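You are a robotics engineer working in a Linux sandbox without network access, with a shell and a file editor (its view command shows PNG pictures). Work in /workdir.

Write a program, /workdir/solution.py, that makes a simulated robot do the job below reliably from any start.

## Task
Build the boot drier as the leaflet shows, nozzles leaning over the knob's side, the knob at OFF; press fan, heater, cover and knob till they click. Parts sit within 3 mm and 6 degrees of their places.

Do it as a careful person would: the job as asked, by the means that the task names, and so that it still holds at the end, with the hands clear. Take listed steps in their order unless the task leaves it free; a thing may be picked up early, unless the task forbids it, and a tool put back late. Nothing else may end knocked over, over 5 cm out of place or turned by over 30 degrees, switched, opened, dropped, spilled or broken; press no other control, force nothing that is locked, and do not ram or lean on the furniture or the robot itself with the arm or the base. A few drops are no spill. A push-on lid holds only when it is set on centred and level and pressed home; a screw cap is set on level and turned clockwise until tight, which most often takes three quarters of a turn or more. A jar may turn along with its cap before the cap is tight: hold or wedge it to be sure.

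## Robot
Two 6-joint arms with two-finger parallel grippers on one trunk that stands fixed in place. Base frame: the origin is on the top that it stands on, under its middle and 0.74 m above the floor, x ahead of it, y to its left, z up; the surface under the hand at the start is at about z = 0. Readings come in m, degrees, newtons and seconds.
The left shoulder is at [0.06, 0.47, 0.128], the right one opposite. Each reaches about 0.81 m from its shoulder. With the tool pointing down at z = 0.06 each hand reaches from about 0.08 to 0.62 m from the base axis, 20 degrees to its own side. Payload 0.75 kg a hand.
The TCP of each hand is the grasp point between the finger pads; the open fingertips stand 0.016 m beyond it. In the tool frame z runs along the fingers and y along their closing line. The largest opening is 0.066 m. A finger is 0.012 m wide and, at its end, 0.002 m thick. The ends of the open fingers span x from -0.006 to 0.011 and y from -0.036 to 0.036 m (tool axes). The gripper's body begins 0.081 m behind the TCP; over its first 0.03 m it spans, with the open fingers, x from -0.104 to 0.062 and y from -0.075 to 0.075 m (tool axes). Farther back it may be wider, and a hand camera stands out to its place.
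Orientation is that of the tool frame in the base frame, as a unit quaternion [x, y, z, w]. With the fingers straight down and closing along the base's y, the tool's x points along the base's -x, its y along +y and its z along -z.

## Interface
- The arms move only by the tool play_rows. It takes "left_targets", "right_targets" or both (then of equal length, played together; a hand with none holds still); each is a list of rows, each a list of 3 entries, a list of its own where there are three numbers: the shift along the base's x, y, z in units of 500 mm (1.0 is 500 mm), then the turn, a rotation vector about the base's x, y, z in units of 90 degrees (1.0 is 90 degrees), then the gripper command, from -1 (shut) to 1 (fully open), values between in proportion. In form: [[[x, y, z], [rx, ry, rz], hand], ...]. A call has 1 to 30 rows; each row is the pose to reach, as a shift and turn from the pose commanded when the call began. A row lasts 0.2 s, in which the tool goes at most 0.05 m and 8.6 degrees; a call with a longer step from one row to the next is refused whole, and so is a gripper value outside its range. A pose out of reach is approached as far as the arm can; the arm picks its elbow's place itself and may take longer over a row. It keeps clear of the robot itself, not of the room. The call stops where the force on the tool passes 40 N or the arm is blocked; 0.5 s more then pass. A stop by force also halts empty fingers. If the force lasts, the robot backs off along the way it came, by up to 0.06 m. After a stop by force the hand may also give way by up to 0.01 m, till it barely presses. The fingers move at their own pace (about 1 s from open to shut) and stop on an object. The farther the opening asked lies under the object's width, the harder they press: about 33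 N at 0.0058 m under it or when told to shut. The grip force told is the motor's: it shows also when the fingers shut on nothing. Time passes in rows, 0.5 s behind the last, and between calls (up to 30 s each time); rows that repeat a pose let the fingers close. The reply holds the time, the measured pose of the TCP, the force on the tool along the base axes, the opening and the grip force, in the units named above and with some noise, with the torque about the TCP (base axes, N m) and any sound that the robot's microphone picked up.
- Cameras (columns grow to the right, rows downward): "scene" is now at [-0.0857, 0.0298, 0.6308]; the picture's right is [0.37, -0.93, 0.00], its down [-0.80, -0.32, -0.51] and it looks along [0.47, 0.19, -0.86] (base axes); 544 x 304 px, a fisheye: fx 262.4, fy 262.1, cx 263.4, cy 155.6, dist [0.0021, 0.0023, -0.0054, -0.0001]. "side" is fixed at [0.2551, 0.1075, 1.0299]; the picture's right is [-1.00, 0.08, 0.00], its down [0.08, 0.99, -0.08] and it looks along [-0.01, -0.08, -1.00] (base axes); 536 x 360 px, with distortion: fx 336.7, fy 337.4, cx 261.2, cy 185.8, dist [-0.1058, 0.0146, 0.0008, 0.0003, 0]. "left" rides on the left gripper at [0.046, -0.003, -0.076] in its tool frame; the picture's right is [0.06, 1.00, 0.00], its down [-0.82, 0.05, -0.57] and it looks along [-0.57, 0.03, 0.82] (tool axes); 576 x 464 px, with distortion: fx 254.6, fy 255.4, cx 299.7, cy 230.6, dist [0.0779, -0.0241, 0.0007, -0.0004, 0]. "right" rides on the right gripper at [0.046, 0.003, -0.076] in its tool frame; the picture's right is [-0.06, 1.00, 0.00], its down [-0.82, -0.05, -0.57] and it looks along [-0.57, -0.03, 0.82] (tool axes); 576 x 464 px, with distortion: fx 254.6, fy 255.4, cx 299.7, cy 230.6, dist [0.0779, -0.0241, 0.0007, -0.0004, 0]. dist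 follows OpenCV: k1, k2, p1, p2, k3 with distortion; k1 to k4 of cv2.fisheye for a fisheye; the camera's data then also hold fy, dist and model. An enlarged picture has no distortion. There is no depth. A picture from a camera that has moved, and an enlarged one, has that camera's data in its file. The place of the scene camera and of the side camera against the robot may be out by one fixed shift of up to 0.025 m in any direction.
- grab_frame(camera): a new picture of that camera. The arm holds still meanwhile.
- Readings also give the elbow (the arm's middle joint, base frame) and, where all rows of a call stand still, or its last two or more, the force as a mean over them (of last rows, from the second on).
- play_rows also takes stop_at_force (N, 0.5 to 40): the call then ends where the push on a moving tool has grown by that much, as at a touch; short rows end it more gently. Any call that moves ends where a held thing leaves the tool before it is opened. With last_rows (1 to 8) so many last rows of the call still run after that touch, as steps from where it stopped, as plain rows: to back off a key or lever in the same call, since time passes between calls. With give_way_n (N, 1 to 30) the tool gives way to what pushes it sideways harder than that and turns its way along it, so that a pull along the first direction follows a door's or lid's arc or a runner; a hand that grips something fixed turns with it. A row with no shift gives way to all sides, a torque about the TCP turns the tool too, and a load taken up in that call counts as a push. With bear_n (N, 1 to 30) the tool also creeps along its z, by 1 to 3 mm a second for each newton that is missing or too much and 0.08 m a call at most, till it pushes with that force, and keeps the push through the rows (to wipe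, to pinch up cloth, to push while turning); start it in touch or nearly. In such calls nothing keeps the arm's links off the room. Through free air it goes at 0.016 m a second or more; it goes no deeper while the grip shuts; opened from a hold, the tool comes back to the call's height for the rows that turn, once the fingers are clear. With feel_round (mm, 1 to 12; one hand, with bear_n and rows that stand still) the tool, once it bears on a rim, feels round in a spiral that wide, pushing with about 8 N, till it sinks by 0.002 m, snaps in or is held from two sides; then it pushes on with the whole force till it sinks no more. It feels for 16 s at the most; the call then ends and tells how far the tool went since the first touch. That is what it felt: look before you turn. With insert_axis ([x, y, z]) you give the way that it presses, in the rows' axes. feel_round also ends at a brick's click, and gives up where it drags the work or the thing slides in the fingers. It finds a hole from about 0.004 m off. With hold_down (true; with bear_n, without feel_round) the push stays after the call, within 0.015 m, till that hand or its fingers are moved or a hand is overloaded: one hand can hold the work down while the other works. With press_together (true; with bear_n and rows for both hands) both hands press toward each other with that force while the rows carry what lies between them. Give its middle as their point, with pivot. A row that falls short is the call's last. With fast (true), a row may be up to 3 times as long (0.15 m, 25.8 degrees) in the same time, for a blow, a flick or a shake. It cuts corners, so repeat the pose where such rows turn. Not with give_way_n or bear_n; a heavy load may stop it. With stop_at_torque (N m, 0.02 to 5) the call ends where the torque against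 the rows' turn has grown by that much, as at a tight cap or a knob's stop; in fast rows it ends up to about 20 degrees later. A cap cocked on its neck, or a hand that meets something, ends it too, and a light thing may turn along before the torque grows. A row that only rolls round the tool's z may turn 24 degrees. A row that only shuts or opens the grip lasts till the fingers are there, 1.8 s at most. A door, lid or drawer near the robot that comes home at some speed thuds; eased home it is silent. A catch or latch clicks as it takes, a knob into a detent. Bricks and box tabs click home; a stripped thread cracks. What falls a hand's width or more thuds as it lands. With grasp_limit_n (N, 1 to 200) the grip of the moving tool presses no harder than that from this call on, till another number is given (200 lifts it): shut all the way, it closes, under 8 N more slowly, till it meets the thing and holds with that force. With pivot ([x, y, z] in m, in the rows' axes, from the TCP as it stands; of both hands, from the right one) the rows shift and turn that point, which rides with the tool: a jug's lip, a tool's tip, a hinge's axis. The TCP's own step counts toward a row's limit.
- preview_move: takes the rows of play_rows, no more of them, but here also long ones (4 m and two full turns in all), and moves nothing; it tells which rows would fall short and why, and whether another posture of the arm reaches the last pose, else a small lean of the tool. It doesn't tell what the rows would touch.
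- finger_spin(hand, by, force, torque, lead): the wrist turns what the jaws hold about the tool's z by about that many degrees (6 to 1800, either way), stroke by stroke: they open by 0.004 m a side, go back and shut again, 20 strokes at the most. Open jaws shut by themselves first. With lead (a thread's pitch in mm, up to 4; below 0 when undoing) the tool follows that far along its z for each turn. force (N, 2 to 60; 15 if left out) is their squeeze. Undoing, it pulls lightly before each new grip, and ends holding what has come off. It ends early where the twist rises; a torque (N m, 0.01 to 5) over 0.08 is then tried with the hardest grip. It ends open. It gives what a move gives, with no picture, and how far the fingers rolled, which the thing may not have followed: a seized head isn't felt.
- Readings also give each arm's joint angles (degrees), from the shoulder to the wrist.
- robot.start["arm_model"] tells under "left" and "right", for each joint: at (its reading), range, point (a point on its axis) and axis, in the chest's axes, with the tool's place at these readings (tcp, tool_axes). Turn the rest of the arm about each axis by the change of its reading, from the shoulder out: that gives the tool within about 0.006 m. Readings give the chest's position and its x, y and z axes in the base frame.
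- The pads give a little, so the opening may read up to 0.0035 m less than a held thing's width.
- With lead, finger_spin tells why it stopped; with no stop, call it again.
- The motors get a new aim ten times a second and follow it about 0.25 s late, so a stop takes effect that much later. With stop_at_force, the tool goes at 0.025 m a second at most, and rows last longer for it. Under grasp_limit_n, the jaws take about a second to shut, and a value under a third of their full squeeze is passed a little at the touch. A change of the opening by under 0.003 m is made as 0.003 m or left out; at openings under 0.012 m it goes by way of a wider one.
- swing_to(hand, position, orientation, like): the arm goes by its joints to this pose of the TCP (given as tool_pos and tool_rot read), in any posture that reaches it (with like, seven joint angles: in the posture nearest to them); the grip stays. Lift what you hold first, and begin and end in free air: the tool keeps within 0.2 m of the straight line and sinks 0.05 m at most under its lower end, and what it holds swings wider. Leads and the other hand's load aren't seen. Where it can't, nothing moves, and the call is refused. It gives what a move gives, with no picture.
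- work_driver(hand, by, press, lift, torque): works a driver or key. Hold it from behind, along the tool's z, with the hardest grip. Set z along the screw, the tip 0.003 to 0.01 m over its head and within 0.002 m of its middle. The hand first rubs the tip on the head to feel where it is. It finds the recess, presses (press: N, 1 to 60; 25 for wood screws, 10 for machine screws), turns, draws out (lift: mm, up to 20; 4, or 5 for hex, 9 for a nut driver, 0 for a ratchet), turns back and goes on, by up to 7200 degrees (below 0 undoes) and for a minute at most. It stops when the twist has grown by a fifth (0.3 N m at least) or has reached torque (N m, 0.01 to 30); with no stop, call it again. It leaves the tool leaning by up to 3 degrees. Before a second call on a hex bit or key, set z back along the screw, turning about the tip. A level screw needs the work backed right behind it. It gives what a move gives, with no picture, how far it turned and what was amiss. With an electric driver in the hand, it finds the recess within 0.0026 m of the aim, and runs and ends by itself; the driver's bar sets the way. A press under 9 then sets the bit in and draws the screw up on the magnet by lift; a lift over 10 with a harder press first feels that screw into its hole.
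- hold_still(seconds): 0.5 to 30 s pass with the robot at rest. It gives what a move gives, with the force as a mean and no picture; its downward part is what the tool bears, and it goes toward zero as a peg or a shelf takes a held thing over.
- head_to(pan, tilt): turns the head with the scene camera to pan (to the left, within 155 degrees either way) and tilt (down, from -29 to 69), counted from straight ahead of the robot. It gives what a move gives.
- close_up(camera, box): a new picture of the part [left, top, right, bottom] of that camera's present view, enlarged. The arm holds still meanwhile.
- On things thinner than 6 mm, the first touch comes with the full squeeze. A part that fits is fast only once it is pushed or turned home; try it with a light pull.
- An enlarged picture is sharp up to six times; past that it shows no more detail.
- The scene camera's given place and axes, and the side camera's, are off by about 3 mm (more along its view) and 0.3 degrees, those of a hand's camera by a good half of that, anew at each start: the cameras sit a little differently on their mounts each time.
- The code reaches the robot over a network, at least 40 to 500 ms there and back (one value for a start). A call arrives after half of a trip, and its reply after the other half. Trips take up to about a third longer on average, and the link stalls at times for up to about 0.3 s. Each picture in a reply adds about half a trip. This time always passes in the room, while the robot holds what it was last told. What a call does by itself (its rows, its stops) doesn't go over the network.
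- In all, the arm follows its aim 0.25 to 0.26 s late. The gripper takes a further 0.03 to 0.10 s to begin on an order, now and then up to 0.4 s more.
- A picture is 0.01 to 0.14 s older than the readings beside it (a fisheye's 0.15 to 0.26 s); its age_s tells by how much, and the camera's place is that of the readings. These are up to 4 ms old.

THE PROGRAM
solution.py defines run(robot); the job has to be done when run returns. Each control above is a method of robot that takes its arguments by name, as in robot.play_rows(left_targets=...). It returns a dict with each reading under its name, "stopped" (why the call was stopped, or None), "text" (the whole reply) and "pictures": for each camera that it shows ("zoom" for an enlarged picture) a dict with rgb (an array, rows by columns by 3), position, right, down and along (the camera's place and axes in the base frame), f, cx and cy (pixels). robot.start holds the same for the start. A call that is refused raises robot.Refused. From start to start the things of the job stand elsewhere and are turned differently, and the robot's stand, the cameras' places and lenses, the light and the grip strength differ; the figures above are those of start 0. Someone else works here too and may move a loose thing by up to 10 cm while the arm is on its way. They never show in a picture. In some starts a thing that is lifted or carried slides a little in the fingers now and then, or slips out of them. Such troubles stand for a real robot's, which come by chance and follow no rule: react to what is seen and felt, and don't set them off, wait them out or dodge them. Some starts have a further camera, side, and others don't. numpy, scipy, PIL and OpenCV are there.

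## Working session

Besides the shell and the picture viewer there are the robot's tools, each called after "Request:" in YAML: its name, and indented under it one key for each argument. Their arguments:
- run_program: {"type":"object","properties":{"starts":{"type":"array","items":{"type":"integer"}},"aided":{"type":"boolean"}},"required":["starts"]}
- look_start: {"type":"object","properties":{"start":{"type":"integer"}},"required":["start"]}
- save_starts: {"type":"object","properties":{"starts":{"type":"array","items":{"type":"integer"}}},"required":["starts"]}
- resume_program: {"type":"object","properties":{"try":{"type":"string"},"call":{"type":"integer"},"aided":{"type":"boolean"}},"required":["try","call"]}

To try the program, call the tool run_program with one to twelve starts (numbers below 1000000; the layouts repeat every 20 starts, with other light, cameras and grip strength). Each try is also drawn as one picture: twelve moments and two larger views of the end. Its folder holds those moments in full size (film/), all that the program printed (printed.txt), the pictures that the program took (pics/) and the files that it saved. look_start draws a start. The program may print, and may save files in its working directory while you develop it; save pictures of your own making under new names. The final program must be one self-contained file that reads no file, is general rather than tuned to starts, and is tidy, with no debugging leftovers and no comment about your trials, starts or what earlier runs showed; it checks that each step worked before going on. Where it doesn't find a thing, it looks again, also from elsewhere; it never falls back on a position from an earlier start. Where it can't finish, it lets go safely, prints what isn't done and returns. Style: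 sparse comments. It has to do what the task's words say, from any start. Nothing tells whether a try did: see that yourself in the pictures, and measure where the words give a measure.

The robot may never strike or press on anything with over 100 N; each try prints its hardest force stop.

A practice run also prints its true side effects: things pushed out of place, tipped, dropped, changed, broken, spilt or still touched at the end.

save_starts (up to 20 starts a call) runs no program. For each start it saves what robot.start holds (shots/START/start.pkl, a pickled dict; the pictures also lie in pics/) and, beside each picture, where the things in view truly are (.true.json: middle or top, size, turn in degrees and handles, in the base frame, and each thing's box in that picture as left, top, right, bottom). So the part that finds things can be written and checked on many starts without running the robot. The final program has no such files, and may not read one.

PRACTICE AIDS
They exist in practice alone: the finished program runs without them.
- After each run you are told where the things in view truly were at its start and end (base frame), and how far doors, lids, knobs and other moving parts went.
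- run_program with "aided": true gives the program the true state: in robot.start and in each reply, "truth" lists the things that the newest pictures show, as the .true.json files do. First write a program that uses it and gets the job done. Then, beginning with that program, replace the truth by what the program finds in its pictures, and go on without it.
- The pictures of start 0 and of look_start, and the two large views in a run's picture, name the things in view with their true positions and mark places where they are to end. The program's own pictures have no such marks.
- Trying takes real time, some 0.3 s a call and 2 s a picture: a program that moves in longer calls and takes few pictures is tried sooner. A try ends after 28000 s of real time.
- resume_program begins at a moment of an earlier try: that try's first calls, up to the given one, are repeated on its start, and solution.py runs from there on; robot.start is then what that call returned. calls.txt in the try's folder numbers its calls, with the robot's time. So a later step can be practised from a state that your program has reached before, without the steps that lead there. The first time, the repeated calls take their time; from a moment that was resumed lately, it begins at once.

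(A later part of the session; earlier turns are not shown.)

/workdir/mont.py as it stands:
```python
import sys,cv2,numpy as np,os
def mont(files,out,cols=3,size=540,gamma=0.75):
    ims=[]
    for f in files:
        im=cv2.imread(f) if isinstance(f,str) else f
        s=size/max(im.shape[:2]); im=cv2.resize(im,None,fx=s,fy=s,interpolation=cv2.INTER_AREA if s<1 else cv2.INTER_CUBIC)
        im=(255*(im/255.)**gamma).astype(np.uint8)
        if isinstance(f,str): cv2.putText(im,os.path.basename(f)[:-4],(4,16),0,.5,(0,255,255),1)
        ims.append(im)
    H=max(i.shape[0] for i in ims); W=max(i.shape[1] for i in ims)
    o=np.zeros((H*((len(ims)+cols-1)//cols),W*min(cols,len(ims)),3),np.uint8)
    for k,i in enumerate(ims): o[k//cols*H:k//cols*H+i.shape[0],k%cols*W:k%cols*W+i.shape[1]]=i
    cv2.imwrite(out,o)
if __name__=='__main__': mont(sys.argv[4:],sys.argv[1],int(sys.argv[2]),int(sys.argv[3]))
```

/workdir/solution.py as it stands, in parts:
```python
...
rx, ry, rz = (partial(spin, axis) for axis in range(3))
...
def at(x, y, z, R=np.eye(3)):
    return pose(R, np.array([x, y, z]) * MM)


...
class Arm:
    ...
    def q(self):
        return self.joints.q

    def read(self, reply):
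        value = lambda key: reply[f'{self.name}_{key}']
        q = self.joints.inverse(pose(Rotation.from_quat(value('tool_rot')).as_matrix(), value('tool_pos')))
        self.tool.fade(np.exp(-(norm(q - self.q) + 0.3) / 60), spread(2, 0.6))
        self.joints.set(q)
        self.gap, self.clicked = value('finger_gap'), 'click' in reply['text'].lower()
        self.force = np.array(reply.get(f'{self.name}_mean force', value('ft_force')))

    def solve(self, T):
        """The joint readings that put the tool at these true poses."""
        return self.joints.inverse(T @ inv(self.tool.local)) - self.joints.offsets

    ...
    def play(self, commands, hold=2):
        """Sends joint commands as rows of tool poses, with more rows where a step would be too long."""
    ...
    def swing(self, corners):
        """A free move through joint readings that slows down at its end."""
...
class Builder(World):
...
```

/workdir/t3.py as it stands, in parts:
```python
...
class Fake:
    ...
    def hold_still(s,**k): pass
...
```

```bash
cd /workdir && grep -v "obs v" runs/008_start3/log.txt | cut -c1-150 | head -75; grep "obs v" runs/008_start3/log.txt | sed -n 12,62p | cut -c1-100
```

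```text
1 7   swing l 1 [  2.4 -36.8 110.4  -1.2 105.9   2. ] err [ 2.4 -0.4 -1.6 -1.2  1.4  2. ] off [0. 0. 0. 0. 0. 0.]
2 13   swing r 1 [ -1.2 -37.1 111.1   0.7 105.4  -1. ] err [-1.2 -0.6 -0.9  0.7  0.9 -1. ] off [0. 0. 0. 0. 0. 0.]
17 16 SURVEY []
18 58   swing l 1 [-60.7  -5.9 102.8  -0.3  83.7 -35.6] err [-2.  -0.1  1.7 -0.3 -1.  -1.9] off [0. 0. 0. 0. 0. 0.]
20 62   swing l 1 [-61.8   6.4  87.8  -3.5  74.3   7.2] err [ 0.1  0.7 -0.2 -1.3  0.7  0.8] off [ 0.4 -0.2  0.4  0.5  0.6  2.1]
22 69   swing l 1 [-35.8   3.   90.8  -6.9  93.3 -47.8] err [-0.6 -1.   0.3  1.3 -0.7 -0.7] off [ 0.8 -0.1  0.2 -0.2  0.5  2.7]
23 69 PICK left filter 8 lean 1 [411.3 192.3  23.4] tilt 1
24 73   grip 24 -> 23.6 [ 2.7 -1.8  0.3]
25 77   swing l 1 [-38.6  21.3  88.7  -0.   69.6 -40.4] err [ 0.1 -0.   0.9 -0.1 -0.5 -0.2] off [ 0.7  0.   0.2 -0.5  0.4  2.6]
27 80   glide l [  1.1  -2.4 -22.2   0.1  -0.5  -0.1] err [-2.3  2.  -2.1  0.   0.5  0.2] F [ 0.6 -0.5  1.9]  gap 23.6
28 82   glide l [ 2.3 -2.   2.1 -0.  -0.5 -0.2] err [-1.1  1.1 -2.2  0.1  0.1 -0. ] F [-2.4  2.   0.1]  gap 23.6
29 84   glide l [ 1.1 -1.1  2.2 -0.1 -0.1  0. ] err [ 0.8 -0.4 -0.1 -0.  -0.2 -0.1] F [-3.7  2.7 -0.7]  gap 23.6
31 88   glide l [ -1.3   0.3 -17.1   0.1   0.7   0. ] err [-1.5  0.8 -2.1 -0.1  0.  -0.1] F [-1.1  0.9  0.6]  gap 23.6
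32 89   glide l [ 1.5 -0.8  2.1  0.1 -0.   0.1] err [ 0.4  0.2  0.4  0.  -0.2 -0.3] F [-3.7  3.1 -0.4]  gap 23.6
34 93   grip 0 -> 6.8 [-2.8  2.3 -0.2]
35 95   glide l [ 0.  0. 14.  0.  0.  0.] err [ 1.4 -0.6  1.4  0.1 -0.1  0.1] F [ 0.2  0.2 -2.9]  gap 6.8
36 98   glide l [ 0.  0. 31.  0.  0.  0.] err [ 0.6 -0.4  0.9 -0.   0.   0.1] F [ 0.4  0.1 -2.7]  gap 6.8
37 98  in hand [ 1.4 -0.2  1.1 -0.7 -2.2 -0.1]
37 98 INSERT filter lean 2
38 106   swing l 3 [-52.6  41.3  49.3   1.   92.5  33.9] err [ 0.2  1.6 -2.2 -0.8  1.9  0.2] off [ 0.6 -0.1  0.3 -0.6  0.3  2.5]
40 106  sight [ 1.3 -2.5 59.   0.8 -0.9 -0.2]
41 111   glide l [  0.9  -3.  -29.1   0.9  -0.9   0.2] err [-1.8  0.5 -5.6  0.2  0.6  0.1] F [ 0.7 -0.8  1.6]  gap 6.8
42 113   glide l [ 1.8 -0.5  5.6 -0.2 -0.6 -0.1] err [ 0.1 -1.7  3.3 -0.1 -0.1 -0. ] F [-0.7  0.9 -2.3]  gap 6.8
43 115   glide l [-0.1  1.7 -3.3  0.1  0.1  0. ] err [ 1.  -0.6  0.7 -0.2 -0.1 -0.2] F [ 5.2 -7.9  0.2]  gap 6.8
45 115  sight [-1.3  0.8 30.4  0.5 -0.  -0.2]
46 119   glide l [-1.3  0.4 -8.4  0.5 -0.   0.2] err [ 0.8  1.1 -1.2  0.2 -0.  -0.1] F [ 1.  -0.4  2.7]  gap 6.8
47 120   glide l [-0.8 -1.1  1.2 -0.2  0.   0.1] err [ 0.4  0.9 -0.5  0.1 -0.   0.1] F [ 4.3 -4.4 -0.9]  gap 6.8
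48 122   glide l [-0.4 -0.9  0.5 -0.1  0.  -0.1] err [ 0.3  0.8 -0.4  0.1 -0.   0.2] F [-1.1  3.1  3.2]  gap 6.8
49 124   glide l [-0.3 -0.8  0.4 -0.1  0.  -0.2] err [ 0.4  0.9 -0.6  0.1 -0.   0.2] F [-0.9  3.   3.4]  gap 6.8
50 126   glide l [-0.4 -0.9  0.6 -0.1  0.  -0.2] err [ 0.5  1.  -0.8  0.1 -0.   0.2] F [-2.2  5.3  2.6]  gap 6.8
52 126  sight [-0.6 -1.1 20.8 -0.1 -0.2  0.1]
53 130   glide l [-0.8 -1.1  1.2 -0.1 -0.2 -0.1] err [-0.6 -1.4  2.4 -0.2 -0.  -0.5] F [ 3.4 -4.7 -0.9]  gap 6.8
54 132   glide l [ 0.6  1.4 -2.4  0.2  0.   0.5] err [ 1.1 -1.   3.1 -0.3 -0.2 -0.3] F [ 4.4 -6.   0.2]  gap 6.8
55 134   glide l [-1.1  1.  -3.1  0.3  0.2  0.3] err [ 1.1  1.7 -3.   0.5 -0.1 -0.1] F [0.1 1.  3.5]  gap 6.8
56 136   glide l [-1.1 -1.7  3.  -0.5  0.1  0.1] err [ 1.1 -0.7  0.8  0.  -0.   0.1] F [ 0.9 -0.6 -1.7]  gap 6.8
57 137   glide l [-1.1  0.7 -0.8 -0.   0.  -0.1] err [-0.9 -1.2  1.6 -0.1  0.1  0.2] F [ 5.8 -7.  -0. ]  gap 6.8
59 137  sight [ 1.2  1.2 23.6  0.5 -0.   0.2]
60 141   glide l [ 1.2  1.  -1.7  0.5 -0.  -0.2] err [-1.1 -1.1  1.4 -0.2  0.1 -0.2] F [-4.9  5.8  3.2]  gap 6.8
61 143   glide l [ 1.1  1.1 -1.4  0.2 -0.1  0.2] err [-0.9 -0.6  0.7 -0.2  0.  -0.2] F [ 0.1 -1.2  8.2]  gap 6.8
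62 145   glide l [ 0.9  0.6 -0.7  0.2 -0.   0.2] err [ 0.2 -1.3  0.5 -0.1 -0.1 -0.2] F [-1.3  0.6  8. ]  gap 6.8
63 147   glide l [-0.2  1.3 -0.5  0.1  0.1  0.2] err [-0.5  1.  -1.   0.3 -0.2 -0. ] F [ 5.6 -8.1  0.2]  gap 6.8
64 148   glide l [ 0.5 -1.   1.  -0.3  0.2  0. ] err [-0.   1.7 -2.6  0.3 -0.   0.3] F [-3.   4.3  0. ]  gap 6.8
66 148  sight [-0.3 -2.2 19.2 -0.1  0.1  0.2]
67 152   glide l [-0.2 -2.2  2.8 -0.1  0.1 -0.2] err [ 0.6  2.3 -3.   0.1 -0.1  0.2] F [-4.5  7.2 -0.1]  gap 6.8
68 154   glide l [-0.6 -2.3  3.  -0.1  0.1 -0.2] err [ 0.7  2.1 -2.8  0.3  0.1  0.2] F [-4.7  8.2 -0.3]  gap 6.8
69 156   glide l [-0.7 -2.1  2.8 -0.3 -0.1 -0.2] err [ 1.4  1.2 -1.5  0.5  0.4  0.1] F [-2.1  5.   1. ]  gap 6.8
70 158   glide l [-1.4 -1.2  1.5 -0.5 -0.4 -0.1] err [ 0.1 -1.1  0.8 -0.   0.1 -0. ] F [ 4.6 -4.8  0. ]  gap 6.8
71 160   glide l [-0.1  1.1 -0.8  0.  -0.1  0. ] err [ 1.  -0.7  0.4 -0.3 -0.3 -0. ] F [ 5.3 -7.5  0.1]  gap 6.8
73 160  sight [-1.   0.9 22.8  0.   0.3 -0.1]
74 163   glide l [ 0.  0. -2.  0.  0.  0.] err [ 0.1 -0.4  1.7 -0.2 -0.3 -0. ] F [ 0.9 -0.1  8.4] push 0 gap 6.8
75 165  bore 0.3 (False,) [-1.2  1.4 22.5  0.3  0.6 -0.1]
76 167   glide l [-0. -0. 10.  0.  0.  0.] err [-0.5 -0.3 -1.4 -0.1  0.1  0.1] F [ 0.7 -0.4 -2.9]  gap 6.8
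77 169   glide l [-0.3  1.6 -1.1  0.3  0.5  0. ] err [-0.7 -0.8 -1.2 -0.1  0.1  0. ] F [-3.2  4.3 -0.8]  gap 6.8
79 169  sight [ 0.5  2.  28.5  1.9 -0.   0. ]
80 173   glide l [ 0.4  0.8  1.3  1.9  0.  -0. ] err [-1.5 -1.1 -1.8  0.1 -0.2  0.1] F [-4.5  6.5 -1.2]  gap 6.8
81 175   glide l [ 1.5  1.1  1.8 -0.1  0.2 -0.1] err [-0.9 -1.1  1.   0.  -0.1 -0. ] F [ 1.2 -1.8 -1.9]  gap 6.8
82 177   glide l [ 0.9  1.1 -1.  -0.   0.1  0. ] err [-0.   0.3  2.3 -0.1  0.2 -0.1] F [-0.6  0.9 -2.2]  gap 6.8
84 177  sight [ 0.1 -0.5 33.2  0.  -0.  -0. ]
85 181   glide l [  0.1  -0.6 -11.2   0.   -0.    0. ] err [-0.1  0.1  0.6  0.   0.3 -0.2] F [0.7 0.6 5.3]  gap 6.8
87 181  sight [ 0.4 -0.7 22.1  0.2 -0.6 -0.2]
88 184   glide l [ 0.1 -0.8 -0.2  0.2 -0.5  0.2] err [ 1.   1.6 -1.7  0.3  0.2 -0.2] F [-6.3  9.2  0.9]  gap 6.8
89 186   glide l [-1.  -1.6  1.7 -0.3 -0.2  0.2] err [ 0.6 -0.2  1.8 -0.1 -0.4  0.1] F [ 5.5 -6.2  0.1]  gap 6.8
90 188   glide l [-0.6  0.2 -1.8  0.1  0.4 -0.1] err [ 1.2  0.8  0.4 -0.1 -0.2  0.2] F [-0.8  1.1  2.4]  gap 6.8
91 190   glide l [-1.2 -0.8 -0.4  0.1  0.2 -0.2] err [ 0.9  1.6 -1.7  0.2  0.1  0.2] F [-4.6  9.   0.1]  gap 6.8
92 192   glide l [-0.9 -1.6  1.7 -0.2 -0.1 -0.2] err [ 0.4 -1.2  2.7 -0.4 -0.  -0.1] F [ 4.3 -4.5 -0.6]  gap 6.8
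94 192  sight [-0.1  1.7 25.   0.5  0.1 -0.1]
95 196   glide l [-0.   1.4 -3.1  0.5  0.1  0.1] err [-1.5 -1.6  2.1 -0.3 -0.3 -0.1] F [-0.1  1.2  6.6]  gap 6.8
96 198   glide l [ 1.5  1.6 -2.1  0.3  0.3  0.1] err [-1.4 -1.6  2.1 -0.2 -0.2 -0.1] F [-1.3  1.9  6.1]  gap 6.8
97 200   glide l [ 1.4  1.6 -2.1  0.2  0.2  0.1] err [-0.7 -1.6  2.  -0.1  0.1 -0.8] F [-6.3  8.7  5.3]  gap 6.8
98 201   glide l [ 0.7  1.6 -2.   0.1 -0.1  0.8] err [ 1.4 -0.7  2.1 -0.2 -0.  -0.1] F [ 4.4 -6.2 -0.5]  gap 6.8
99 203   glide l [-1.4  0.7 -2.1  0.2  0.   0.1] err [ 1.3 -1.   1.8 -0.4 -0.5  0.4] F [ 5.4 -6.8  1.2]  gap 6.8
101 203  sight [-1.2  1.  23.7  0.7  0.4  0.3]
102 207   glide l [-1.   0.5 -1.8  0.7  0.4 -0.3] err [ 0.5 -0.6  1.7 -0.5 -0.3  0.2] F [-1.6  3.3  6.6]  gap 6.8
103 209   glide l [-0.5  0.6 -1.7  0.5  0.3 -0.2] err [ 0.6 -0.9  1.8 -0.2 -0.2  0. ] F [-3.1  5.   6. ]  gap 6.8
104 211   glide l [-0.6  0.9 -1.8  0.2  0.2 -0. ] err [ 0.9  2.  -2.2  0.1  0.3 -0. ] F [ 1.7 -1.5 10.2]  gap 6.8
17 16    obs v12 knob True 0.72 157 [-0.  -0.  -0.2 -0.5  0.8 -0.1]
19 58    obs v13 case True 0.47 660 [ -6.6 -14.7   0.3  -1.5   0.    2. ]
19 58    obs v13 filter True 0.55 77 [ 0.   1.2  0.2  0.2  0.  -0.1]
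19 58    obs v13 fan True 0.38 281 [-2.5 -0.4  2.1 -0.  -0.1  0.2]
19 58    obs v13 knob True 0.67 57 [ 0.4  0.3  1.7  0.5 -0.4 -0. ]
21 62    obs v14 case True 0.48 1195 [-1.4  0.2  1.   0.1  0.   0.2]
21 62    obs v14 cover True 0.61 423 [ 1.1  0.4 -3.7  0.5 -0.3  0. ]
21 62    obs v14 tube True 0.60 128 [ 1.1 -0.4 -2.   0.1 -0.1 -0.2]
21 62    obs v14 tube True 0.66 119 [-0.2 -0.4 -1.2  0.1  0.2 -0.4]
21 62    obs v14 nozzle True 0.49 54 [ 0.3 -0.5 -1.7 -0.1  0.  -0.1]
23 69    obs v15 case True 0.39 385 [-1.8  3.8  1.5  0.7  0.4 -0.1]
23 69    obs v15 nozzle True 0.53 175 [-1.1 -2.8 -4.6 -0.5 -0.1  0.1]
23 69    obs v15 filter True 0.52 140 [-0.6 -0.9  1.  -0.  -0.3  0.1]
23 69    obs v15 heater True 0.61 171 [-0.5 -0.6  0.7  0.1 -0.2 -0. ]
23 69    obs v15 fan True 0.52 237 [ 0.5 -0.2 -0.5 -0.  -0.   0.1]
23 69    obs v15 knob True 0.66 97 [-0.5 -0.4  0.5 -0.  -0.1 -0.1]
26 77    obs v16 case True 0.45 261 [-0.9  1.1 -0.6  0.7 -0.  -0. ]
26 77    obs v16 nozzle True 0.38 104 [-0.1 -0.5 -2.4 -0.5  0.2  0.1]
26 77    obs v16 heater True 0.61 256 [ 0.3 -0.2 -0.6  0.2 -0.1  0. ]
26 77    obs v16 filter True 0.66 127 [-0.5 -0.4  0.7  0.1 -0.2  0.3]
30 84    obs v17 filter True 0.62 152 [-0.9 -0.1  0.9  0.1  0.5 -0.1]
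33 89    obs v18 filter True 0.64 170 [ 0.6  0.  -0.8 -0.1  0.6  0. ]
37 98    obs v19 filter True 0.45 155 [-0.3 -0.9  0.6  0.7 -2.9  0. ]
39 106    obs v20 case True 0.56 394 [-0.3 -1.1  0.3  0.   0.3  0.3]
39 106    obs v20 filter True 0.40 180 [ 0.   1.   1.4 -2.9 -0.1  0.1]
40 106    obs v21 case True 0.58 430 [ 0.1 -0.1 -0.6 -0.1  0.3  0. ]
40 106    obs v21 filter True 0.37 319 [ 0.   0.6  0.6  1.1  0.2 -0.1]
44 115    obs v22 case True 0.51 659 [-0.4  0.1  0.3  0.2 -0.   0. ]
44 115    obs v22 filter True 0.45 180 [-0.1 -0.1 -0.  -0.2  0.  -0.1]
45 115    obs v23 case True 0.56 391 [ 0.2 -0.1 -0.2 -0.  -0.1 -0. ]
45 115    obs v23 filter True 0.39 322 [ 0.  -0.  -0.   0.   0.  -0.1]
51 126    obs v24 case True 0.55 640 [-0.2 -0.1  0.3  0.1 -0.   0. ]
51 126    obs v24 filter True 0.37 179 [-0.  -0.  -0.1  0.   0.  -0.1]
52 126    obs v25 case True 0.61 417 [ 0.2 -0.2 -0.1 -0.1 -0.2  0. ]
52 126    obs v25 filter True 0.38 340 [-0.  -0.1  0.1 -0.   0.1 -0.1]
58 137    obs v26 case True 0.55 615 [ 0.1  0.1  0.   0.1  0.1 -0. ]
58 137    obs v26 filter True 0.39 180 [-0.1 -0.  -0.  -0.1 -0.   0.1]
59 137    obs v27 case True 0.58 432 [ 0.2 -0.  -0.2  0.  -0.  -0. ]
59 137    obs v27 filter True 0.38 327 [ 0.   0.  -0.1 -0.2  0.  -0.1]
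65 148    obs v28 case True 0.54 640 [-0.2 -0.2  0.2  0.1  0.   0. ]
65 148    obs v28 filter True 0.37 181 [ 0.   0.1  0.1 -0.2 -0.1 -0.1]
66 148    obs v29 case True 0.58 421 [ 0.1 -0.1 -0.1 -0.1 -0.1  0. ]
66 148    obs v29 filter True 0.37 337 [ 0.1  0.1 -0.   0.1 -0.  -0.2]
72 160    obs v30 case True 0.57 588 [0.1 0.  0.1 0.  0.1 0. ]
72 160    obs v30 filter True 0.39 180 [ 0.1 -0.2  0.2  0.   0.  -0.1]
73 160    obs v31 case True 0.59 427 [ 0.2 -0.1 -0.3 -0.  -0.   0. ]
73 160    obs v31 filter True 0.34 342 [ 0.1  0.1  0.1  0.2  0.1 -0.1]
78 169    obs v32 case True 0.54 586 [-0.4  0.1  0.3  0.   0.1 -0. ]
78 169    obs v32 filter True 0.44 182 [ 0.  -1.4 -0.4 -2.2 -0.1 -0. ]
79 169    obs v33 case True 0.63 431 [ 0.1 -0.1 -0.1 -0.  -0.1 -0. ]
79 169    obs v33 filter True 0.43 324 [0.  0.2 0.3 0.4 0.  0. ]
```

```bash
cd /workdir && python3 mont.py v/a.png 3 530 runs/008_start3/v0{20,21,30,31}.jpg runs/008_start0/v0{24,25}.jpg; grep -E "SEATED|bore|TEXT|TROUBLE|PICK|SET|in hand" runs/008_start0/log.txt | cut -c1-170
cat > exp1.py <<'E'
def run(robot):
    import pickle
    b=Builder(robot); out=[]
    for arm,p in((b.arms[0],(330,60)),(b.arms[1],(300,-200))):
        arm.swing([arm.solve(at(p[0],p[1],215,rz(-40*arm.side)@ry(180)))])
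        q0=arm.sent.copy(); amp=np.array([.6,1.8,.9,.6,.6,.6])
        def go(d,tag,n=1):
            arm.play(list(np.linspace(arm.sent,q0+d,n+1)[1:]),hold=2); out.append((arm.name,tag,arm.sent-q0,arm.q-q0,arm.force))
        for s in list(range(0,9))+list(range(8,-9,-1))+list(range(-8,9)): go(amp*s/8,'ramp')
        for n in(1,6):
            for s in (.5,1,.2,1,0,1,-.2,1,-.4,1,-.6,1): go(amp*s,'rev%d'%n,n)
        for k in range(4): go(amp,'still')
        arm.swing([arm.home])
    pickle.dump(out,open('exp.pkl','wb'))
E
cat src/*.py exp1.py > solution.py
```

```text
23 61 PICK left filter 8 lean 1 [403.2 192.3  23.3] tilt 1
35 81  in hand [-0.5  0.1 -0.1  0.3 -2.7  0.3]
68 130  bore 17.6 (False,) [-0.6  1.1  4.8  0.1 -0.1  0.1]
71 136 SEATED filter True click False [ 0.2 -0.1  5.7  0.1 -0.1 -0. ]
71 136 PICK left fan 16 lean 0 [222.1 216.5  21.2] tilt 0
86 165  in hand [ 1.1  0.2  0.6 -0.   0.3 -0.1]
114 213  bore 21.8 (False,) [-0.3 -0.1 -0.4 -0.5 -0.2 -0.3]
127 233  bore 5.8 (False,) [-0.4 -0.  -5.2 -0.5 -0.1 -0.1]
130 244 SEATED fan True click False [-0.1  1.   0.  -1.2  0.5 -3.9]
130 244 PICK left heater 56 lean 55 [369.8 251.4  14.9] tilt 90
145 276  in hand [-0.   0.2  0.   0.1  0.  -0. ]
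145 276 SET heater [460. 420.   0.]
146 280 TEXT [] stopped in row 8 (left hand): the held thing left the tool; the commanded pose is now the measured one None
146 280 TROUBLE ('stopped in row 8 (left hand): the held thing left the tool; the commanded pose is now the measured one',)
160 289 PICK left heater 56 lean 45 [338.4 251.8  15.4] tilt 90
171 321  in hand [ 0.3  0.1  1.1  0.2  0.7 -0.2]
171 321 SET heater [360. 340.   6.]
181 342  bore 9.0 (False,) 
184 348 PICK left heater 18 lean 0 [360.  340.   22.6] tilt 0
198 374  in hand [-0.7  0.2 -0.2 -0.7  0.3  0. ]
228 421  bore 14.9 (False,) [-0.4  0.2  3.  -0.2 -0.2 -0.1]
240 439  bore 2.4 (False,) [-0.   0.2  1.4 -0.3 -0.4 -0.2]
243 446 SEATED heater True click False [-0.1  0.1  2.  -0.1 -0.5  0.4]
250 470 PICK right cover 36 lean 10 [ 333.5 -162.    22.2] tilt 0
263 495 TROUBLE ('missed the cover',)
278 508 PICK right cover 36 lean 10 [ 335.2 -161.2   21.9] tilt 0
287 531 TROUBLE ('missed the cover',)
301 543 PICK right cover 36 lean 10 [ 334.6 -161.1   21.9] tilt 0
313 571 TROUBLE ('missed the cover',)
328 584 PICK right cover 12 lean 10 [ 333.9 -161.1   21.9] tilt 0
343 620  in hand [ 0.7  0.3 -0.3  0.3 -0.2 -0.1]
346 629 TROUBLE ("the case isn't where it was",)
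346 629 TROUBLE ('still holding',)
```

Request:
run_program:
  starts: [3,5]

```text
start 3: the program ran to its end; ended at 277 s after 146 calls; force stops 0; side effects: none; picture: runs/009_start3/film.png
truly, at the start (base frame, m): drier case middle [0.313, 0.077, 0.034], turned -178.0 degrees; air filter middle [0.41, 0.19, 0.024], turned -90.0 degrees; air tube middle [0.274, -0.281, 0.061], turned 111.0 degrees; toe nozzle middle [0.413, 0.329, 0.04], turned 95.0 degrees; air tube middle [0.45, -0.27, 0.061], turned 120.0 degrees; toe nozzle middle [0.19, -0.274, 0.038], turned 157.0 degrees; fan wheel middle [0.248, 0.221, 0.021], turned 116.0 degrees; heater block middle [0.41, 0.25, 0.023], turned -90.0 degrees; drier cover middle [0.34, -0.165, 0.022], turned 0.0 degrees; timer knob middle [0.325, 0.286, 0.015], turned 118.0 degrees; drier kit board middle [0.34, 0.025, 0.008], turned -90.0 degrees; drier leaflet middle [0.6, 0.073, 0.133], turned -90.0 degrees
truly, at the end (base frame, m): drier case middle [0.313, 0.077, 0.034], turned -178.0 degrees; air filter middle [0.41, 0.19, 0.024], turned -90.0 degrees; air tube middle [0.274, -0.281, 0.061], turned 111.0 degrees; toe nozzle middle [0.413, 0.329, 0.04], turned 95.0 degrees; air tube middle [0.45, -0.27, 0.061], turned 120.0 degrees; toe nozzle middle [0.19, -0.274, 0.038], turned 157.0 degrees; fan wheel middle [0.248, 0.221, 0.021], turned 116.0 degrees; heater block middle [0.41, 0.25, 0.023], turned -90.0 degrees; drier cover middle [0.34, -0.165, 0.022], turned 0.0 degrees; timer knob middle [0.325, 0.286, 0.015], turned 118.0 degrees

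start 5: the program ran to its end; ended at 217 s after 146 calls; force stops 0; side effects: none; picture: runs/009_start5/film.png
truly, at the start (base frame, m): drier case middle [0.27, -0.026, 0.034], turned -15.0 degrees; air filter middle [0.36, 0.14, 0.024], turned -90.0 degrees; air tube middle [0.399, -0.327, 0.061], turned -18.0 degrees; toe nozzle middle [0.387, 0.212, 0.04], turned -3.0 degrees; air tube middle [0.287, -0.321, 0.061], turned -18.0 degrees; toe nozzle middle [0.182, -0.323, 0.04], turned 105.0 degrees; fan wheel middle [0.208, 0.178, 0.021], turned 19.0 degrees; heater block middle [0.205, 0.255, 0.015], turned -165.0 degrees; drier cover middle [0.29, -0.215, 0.022], turned 0.0 degrees; timer knob middle [0.293, 0.219, 0.015], turned 162.0 degrees; drier kit board middle [0.29, -0.025, 0.008], turned -90.0 degrees; drier leaflet middle [0.557, 0.065, 0.133], turned -95.0 degrees
truly, at the end (base frame, m): drier case middle [0.27, -0.026, 0.034], turned -15.0 degrees; air filter middle [0.36, 0.14, 0.024], turned -90.0 degrees; air tube middle [0.399, -0.327, 0.061], turned -18.0 degrees; toe nozzle middle [0.387, 0.212, 0.04], turned -3.0 degrees; air tube middle [0.287, -0.321, 0.061], turned -18.0 degrees; toe nozzle middle [0.182, -0.323, 0.04], turned 105.0 degrees; fan wheel middle [0.208, 0.178, 0.021], turned 19.0 degrees; heater block middle [0.205, 0.255, 0.015], turned -165.0 degrees; drier cover middle [0.29, -0.215, 0.022], turned 0.0 degrees; timer knob middle [0.293, 0.219, 0.015], turned 162.0 degrees
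```

View /workdir/v/a.png

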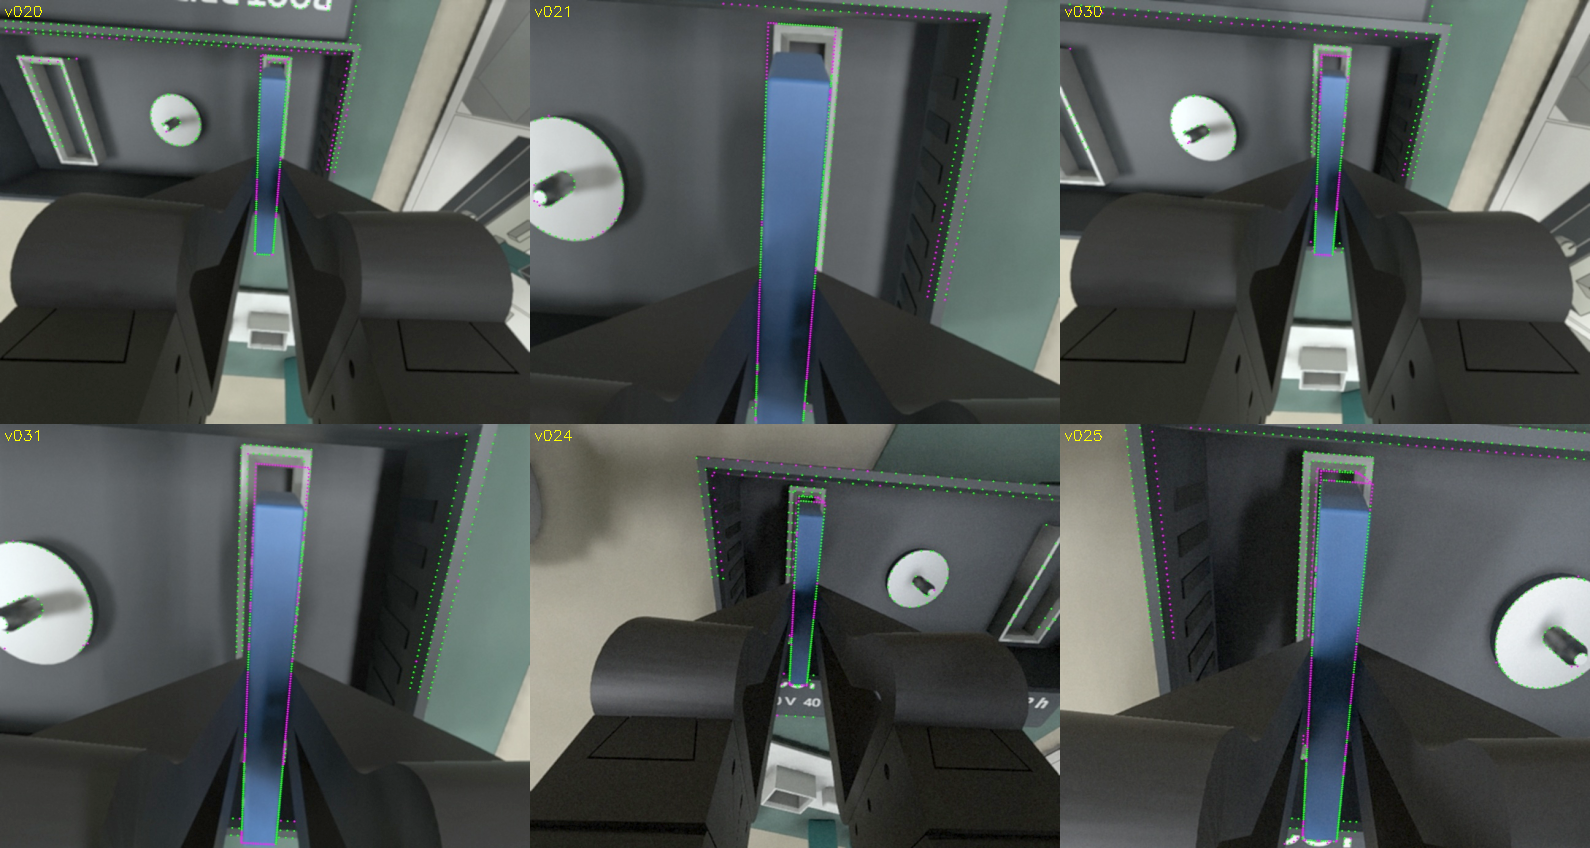

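```bash
cd /workdir && awk '($1>=108 && $1<=130)||($1>=226 && $1<=241)||($1>=261 && $1<=263)||($1>=341 && $1<=346)' runs/008_start0/log.txt | cut -c1-140; cat > t6.py <<'E'
import pickle,numpy as np,cv2
np.set_printoptions(precision=2,suppress=True,linewidth=200)
rows=[]
for run in('009_start3','009_start5'):
    D=pickle.load(open('runs/%s/exp.pkl'%run,'rb'))
    for arm in('left','right'):
        ims=[]
        for j,amp in enumerate([.6,1.8,.9,.6,.6,.6]):
            im=np.full((260,260,3),255,np.uint8); d=[x for x in D if x[0]==arm]; m=np.mean([x[3][j] for x in d if x[1]=='ramp'])
            P=lambda x:(int(130+x[2][j]/amp*120),int(130-(x[3][j]-m)/amp*120))
            for a,b in zip(d,d[1:]):
                if b[1]=='ramp': cv2.line(im,P(a),P(b),(0,0,0),1)
                else: cv2.circle(im,P(b),2,dict(rev1=(0,0,255),rev6=(255,0,0),still=(0,160,0))[b[1]],-1)
            cv2.rectangle(im,(0,0),(259,259),(128,128,128)); ims.append(im)
        rows.append(np.hstack(ims))
cv2.imwrite('v/a.png',np.vstack(rows))
E
python3 t6.py
```

```text
108 204   glide l [ 0.1  0.  -2.   0.1 -0.   0.2] err [ 0.  -0.2  0.4 -0.2  0.2 -0.2] F [ 0.4 -1.8  1.9] push 0 gap 14.4
109 205   glide l [-0.   0.2 -2.   0.2 -0.2  0.2] err [-0.2 -0.3  0.8 -0.2  0.2 -0.2] F [ 0.8 -1.6  5.1] push 0 gap 14.4
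110 207   glide l [ 0.2  0.3 -2.   0.2 -0.2  0.2] err [-0.1 -0.5  1.8 -0.3  0.1 -0.2] F [ 0.3 -1.1  8.6] push 0 gap 14.4
111 208   glide l [ 0.1  0.5 -0.5  0.3 -0.1  0.2] err [-0.3 -0.1  0.8 -0.2  0.2 -0.2] F [-0.1  1.2  1.7] push 2 gap 14.4
112 210   glide l [ 0.3  0.1 -0.5  0.2 -0.2  0.2] err [-0.3 -0.2  0.3 -0.2  0.2 -0.2] F [0.1 0.1 5.7] push 6 gap 14.4
113 211   glide l [ 0.3  0.2 -0.5  0.2 -0.2  0.2] err [-0.6  0.4 -0.2 -0.1 -0.1 -0.2] F [-0.  -1.2 11.4] push 10 gap 14.4
114 213  bore 21.8 (False,) [-0.3 -0.1 -0.4 -0.5 -0.2 -0.3]
115 214   glide l [-0.  0. -2.  0.  0.  0.] err [ 0.2 -0.5  1.8 -0.1  0.1 -0.1] F [ 0.  -0.   7.1] push 0 gap 14.4
116 216   glide l [-0.2  0.5 -0.5  0.1 -0.1  0.1] err [ 0.  -0.2  0.5 -0.1  0.1 -0.1] F [ 1.8 -4.6  6.7] push 4 gap 14.4
117 218   glide l [-0.   0.2 -0.5  0.1 -0.1  0.1] err [-0.1 -0.   0.2 -0.1 -0.1 -0.1] F [ 0.1 -1.  10.5] push 8 gap 14.4
118 219   glide l [ 0.1  0.  -0.5  0.1  0.1  0.1] err [-0.3  0.3  0.4 -0.   0.  -0.1] F [-0.6  1.1 10.8] push 12 gap 14.4
119 221   glide l [ 0.3 -0.3 -0.5  0.  -0.   0.1] err [-0.4  0.3  0.1  0.1  0.  -0.1] F [-0.4  0.1 14.2] push 16 gap 14.4
120 222   glide l [ 0.4 -0.3 -0.5 -0.1 -0.   0.1] err [-0.6  0.1 -0.5  0.1  0.1 -0.1] F [-1.3  0.5 20. ] push 20 gap 14.4
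121 224   glide l [ 0.6 -0.1 -0.5 -0.1 -0.1  0.1] err [-0.7  0.2  0.6 -0.3 -0.1 -0.1] F [ 1.9 -5.7 16. ] push 20 gap 14.4
122 225   glide l [ 0.7 -0.2 -0.5  0.3  0.1  0.1] err [-0.7  0.2  0.3 -0.3 -0.1 -0.1] F [ 0.2 -2.1 19.7] push 24 gap 14.4
123 227   glide l [ 0.7 -0.2 -0.5  0.3  0.1  0.1] err [-0.8  0.3  0.4 -0.3 -0.1 -0.1] F [ 0.3 -2.6 20.9] push 28 gap 14.4
124 229   glide l [ 0.8 -0.3 -0.5  0.3  0.1  0.1] err [-0.9  0.3  0.3 -0.3  0.1 -0.1] F [ 0.5 -3.6 23.6] push 32 gap 14.4
125 230   glide l [ 0.9 -0.3 -0.5  0.3 -0.1  0.1] err [-1.   0.  -0.5 -0.2 -0.  -0.1] F [ 1.5 -4.6 24.3] push 36 gap 14.4
126 232   glide l [ 1.  -0.  -0.5  0.2  0.   0.1] err [-1.   0.1 -1.9 -0.   0.1 -0. ] F [ 1.9 -5.9 24. ] push 36 gap 14.1
127 233  bore 5.8 (False,) [-0.4 -0.  -5.2 -0.5 -0.1 -0.1]
128 240   grip 25 -> 17.4 [-1.3  2.9 -0.3]
129 244   glide l [ 0.  0. 52.  0.  0.  0.] err [-0.1 -0.4 -1.4  0.3  0.2 -0. ] F [ 0.3 -0.3 -3. ]  gap 25.2
130 244    obs v39 case True 0.39 354 [-3.9  8.4 -1.1  1.3  0.4 -1.5]
130 244    obs v39 cover False 0.08 65 [-0.2 -0.9  4.2 -0.8 -0.  -0. ]
130 244    obs v39 filter True 0.64 111 [-0.5  1.3 -0.6  1.3  0.6  0. ]
130 244    obs v39 fan True 0.46 501 [-0.6  1.2  0.1 -1.3  0.1 -3.9]
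130 244 SEATED fan True click False [-0.1  1.   0.  -1.2  0.5 -3.9]
130 244 PICK left heater 56 lean 55 [369.8 251.4  14.9] tilt 90
226 418   glide l [ 0.2  0.1 -0.5 -0.1  0.   0. ] err [-0.1 -0.1  0.3  0.   0.1 -0. ] F [ 0.8 -1.4  1.3] push 4 gap 17.0
227 419   glide l [ 0.1  0.1 -0.5 -0.  -0.1  0. ] err [-0.2 -0.1  0.3 -0.3 -0.1 -0.1] F [ 2.8 -4.1  7.6] push 8 gap 17.0
228 421  bore 14.9 (False,) [-0.4  0.2  3.  -0.2 -0.2 -0.1]
229 422   glide l [ 0. -0. -2.  0.  0.  0.] err [ 0.   0.   1.7  0.1 -0.1 -0.2] F [ 0.1 -0.2  2.4] push 0 gap 17.0
230 424   glide l [-0.  -0.  -0.5 -0.1  0.1  0.2] err [ 0.   0.1  0.6  0.1 -0.1 -0.2] F [ 0.2 -0.2  2.1] push 4 gap 17.0
231 426   glide l [-0.  -0.1 -0.5 -0.1  0.1  0.2] err [-0.2  0.1  0.2  0.  -0.2  0.1] F [ 0.8 -1.3 10.6] push 8 gap 17.0
232 427   glide l [ 0.2 -0.1 -0.5 -0.   0.2 -0.1] err [-0.1 -0.1  0.4  0.1 -0.2  0. ] F [-1.3  1.9 10.1] push 12 gap 17.0
233 429   glide l [ 0.1  0.1 -0.5 -0.1  0.2 -0. ] err [-0.2 -0.1  0.2  0.2 -0.1  0. ] F [-0.8  1.4 15.4] push 16 gap 17.0
234 430   glide l [ 0.2  0.1 -0.5 -0.2  0.1 -0. ] err [-0.4 -0.1  0.5  0.2  0.  -0.1] F [ 2.9 -4.6 15.9] push 20 gap 17.0
235 432   glide l [ 0.4  0.1 -0.5 -0.2 -0.   0.1] err [-0.5  0.   0.5 -0.   0.  -0.2] F [ 3.1 -5.  17.7] push 24 gap 17.0
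236 433   glide l [ 0.5 -0.  -0.5  0.  -0.   0.2] err [-0.5  0.   0.2 -0.   0.  -0.2] F [ 0.2 -0.1 20.5] push 28 gap 17.0
237 435   glide l [ 0.5 -0.  -0.5  0.  -0.   0.2] err [-0.3 -0.4 -0.5 -0.1 -0.1 -0.2] F [ 1.8 -2.6 26.4] push 32 gap 17.0
238 436   glide l [ 0.3  0.4 -0.5  0.1  0.1  0.2] err [-0.3 -0.4  0.5 -0.1 -0.1 -0.2] F [ 0.6 -0.7 27.7] push 32 gap 17.0
239 438   glide l [ 0.3  0.4 -0.5  0.1  0.1  0.2] err [-0.3 -0.4  0.4 -0.1 -0.1 -0.2] F [ 1.8 -2.7 30.2] push 35 gap 17.0
240 439  bore 2.4 (False,) [-0.   0.2  1.4 -0.3 -0.4 -0.2]
241 441   grip 27 -> 27.0 [ 0.6 -0.8 -0.2]
261 490   glide r [ 1.   0.7  1.2  0.  -0.1  0. ] err [-0.  -0.9 -0.2 -0.3 -0.1  0.2] F [-1.8 -2.   0. ]  gap 52.2
262 492   grip 0 -> 39.2 [-2.2 -3.   0.6]
263 495   grip 52 -> 52.2 [-2.2 -2.8  0.2]
263 495 TROUBLE ('missed the cover',)
341 618   glide r [ 0.  0. 14.  0.  0.  0.] err [-0.7  0.1 -1.4  0.2 -0.1  0.2] F [ 0.4  0.5 -3.6]  gap 11.1
342 620   glide r [ 0.  0. 31.  0.  0.  0.] err [ 0.6 -0.6  0.6 -0.1  0.  -0.2] F [ 0.   0.1 -3.9]  gap 11.1
343 620    obs v113 cover True 0.65 751 [ 0.1 -0.8  0.2  0.3  0.   0.1]
343 620  in hand [ 0.7  0.3 -0.3  0.3 -0.2 -0.1]
343 620 INSERT cover lean 10
345 629   swing r 2 [  74.5   47.9   38.1  -13.    89.5 -127.3] err [ 0.1  1.4 -1.9 -0.4  0.8  0.1] off [-0.1 -1.1  1.2  4.2 -1.3  0.5]
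346 629 TROUBLE ("the case isn't where it was",)
346 629 TROUBLE ('still holding',)
```

View /workdir/v/a.png

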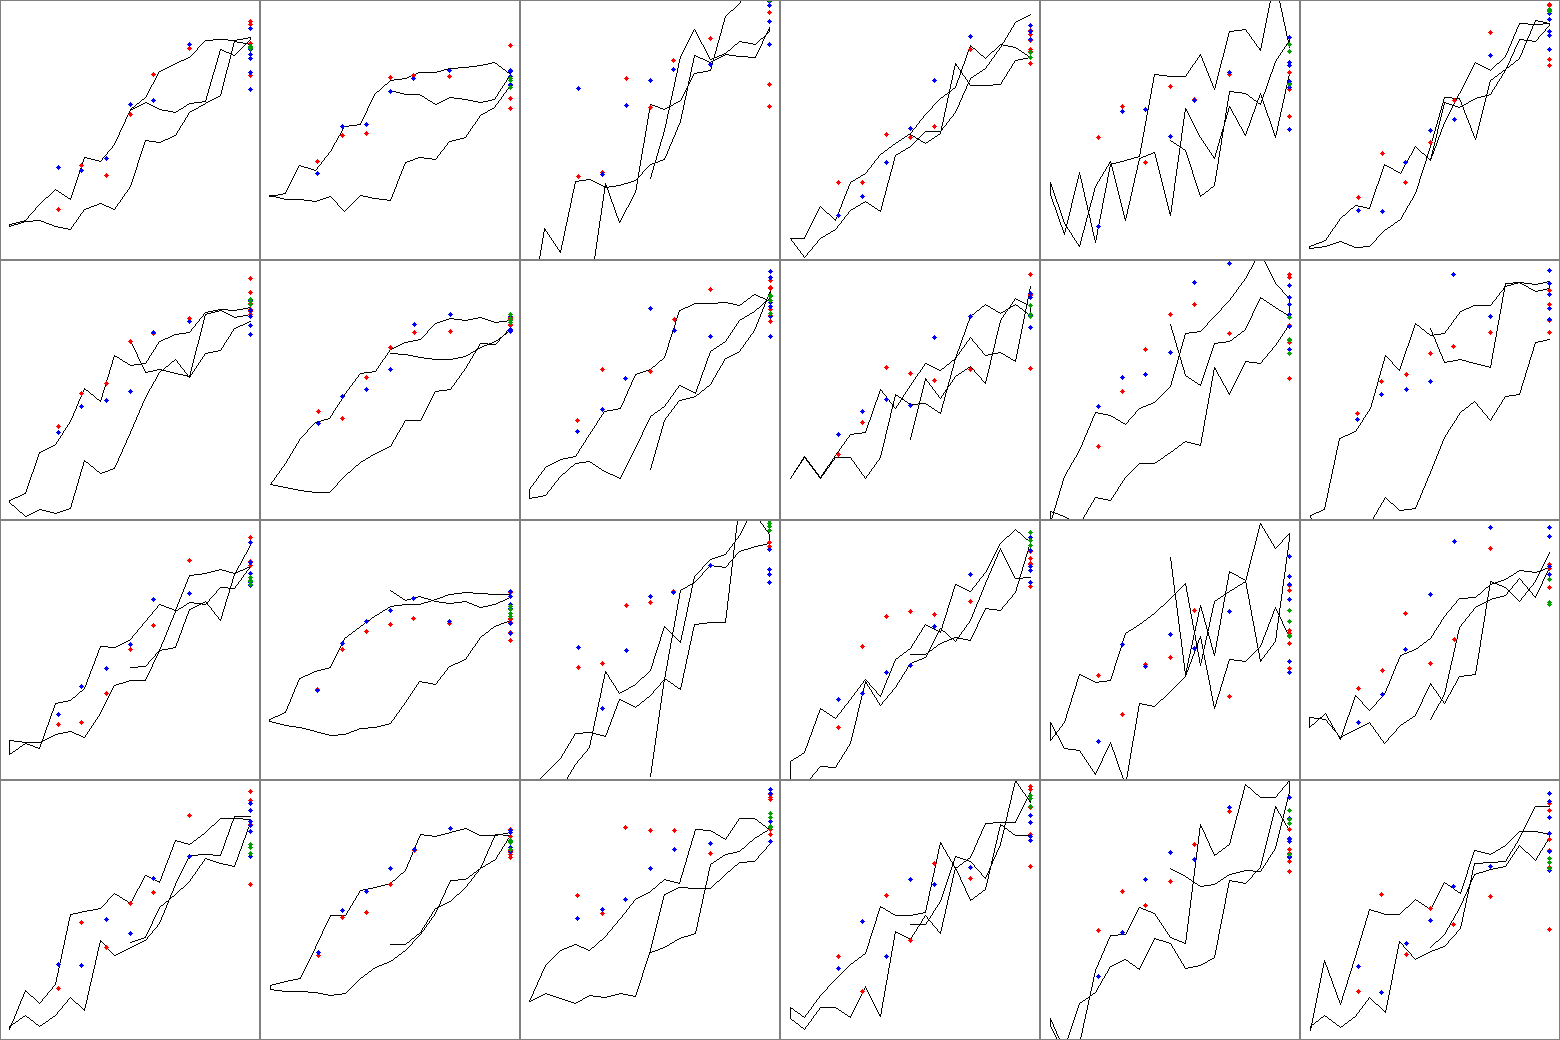

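```bash
cd /workdir && cat > exp1.py <<'E'
def run(robot):
    import pickle
    b=Builder(robot); out=[]; last=[None]; R0=Arm.read
    def R1(s,r): last[0]={k:v for k,v in r.items() if k!='pictures'}; R0(s,r)
    Arm.read=R1
    for arm,p in((b.arms[0],(330,60)),(b.arms[1],(300,-200))):
        arm.swing([arm.solve(at(p[0],p[1],215,rz(-40*arm.side)@ry(180)))])
        q0=arm.sent.copy(); amp=np.array([.6,1.8,.9,.6,.6,.6])
        def go(d,tag,n=1,hold=2):
            arm.play(list(np.linspace(arm.sent,q0+d,n+1)[1:]),hold=hold); out.append((arm.name,tag,arm.sent.copy(),arm.q.copy(),last[0]))
        for k in range(8): go(amp*0,'still')
        for k in range(5): arm.read(robot.hold_still(seconds=.5)); out.append((arm.name,'hold',arm.sent.copy(),arm.q.copy(),last[0]))
        for k in range(30): go(amp*(k+4)/8,'ramp',hold=(2 if k<15 else 6))
        for k in range(6): go(amp*33/8,'still')
        arm.swing([arm.home])
    pickle.dump(out,open('exp.pkl','wb'))
E
cat src/*.py exp1.py > solution.py; grep -c . runs/008_start0/calls.txt; sed -n 110,130p runs/008_start0/calls.txt | head -5
```

```text
346
110 206.7 s play_rows
111 208.3 s play_rows
112 209.9 s play_rows
113 211.4 s play_rows
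114 212.8 s play_rows
```

Request:
run_program:
  starts: [3]

```text
start 3: the program ran to its end; ended at 203 s after 102 calls; force stops 0; side effects: none; picture: runs/010_start3/film.png
truly, at the start (base frame, m): drier case middle [0.313, 0.077, 0.034], turned -178.0 degrees; air filter middle [0.41, 0.19, 0.024], turned -90.0 degrees; air tube middle [0.274, -0.281, 0.061], turned 111.0 degrees; toe nozzle middle [0.413, 0.329, 0.04], turned 95.0 degrees; air tube middle [0.45, -0.27, 0.061], turned 120.0 degrees; toe nozzle middle [0.19, -0.274, 0.038], turned 157.0 degrees; fan wheel middle [0.248, 0.221, 0.021], turned 116.0 degrees; heater block middle [0.41, 0.25, 0.023], turned -90.0 degrees; drier cover middle [0.34, -0.165, 0.022], turned 0.0 degrees; timer knob middle [0.325, 0.286, 0.015], turned 118.0 degrees; drier kit board middle [0.34, 0.025, 0.008], turned -90.0 degrees; drier leaflet middle [0.6, 0.073, 0.133], turned -90.0 degrees
truly, at the end (base frame, m): drier case middle [0.313, 0.077, 0.034], turned -178.0 degrees; air filter middle [0.41, 0.19, 0.024], turned -90.0 degrees; air tube middle [0.274, -0.281, 0.061], turned 111.0 degrees; toe nozzle middle [0.413, 0.329, 0.04], turned 95.0 degrees; air tube middle [0.45, -0.27, 0.061], turned 120.0 degrees; toe nozzle middle [0.19, -0.274, 0.038], turned 157.0 degrees; fan wheel middle [0.248, 0.221, 0.021], turned 116.0 degrees; heater block middle [0.41, 0.25, 0.023], turned -90.0 degrees; drier cover middle [0.34, -0.165, 0.022], turned 0.0 degrees; timer knob middle [0.325, 0.286, 0.015], turned 118.0 degrees
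```

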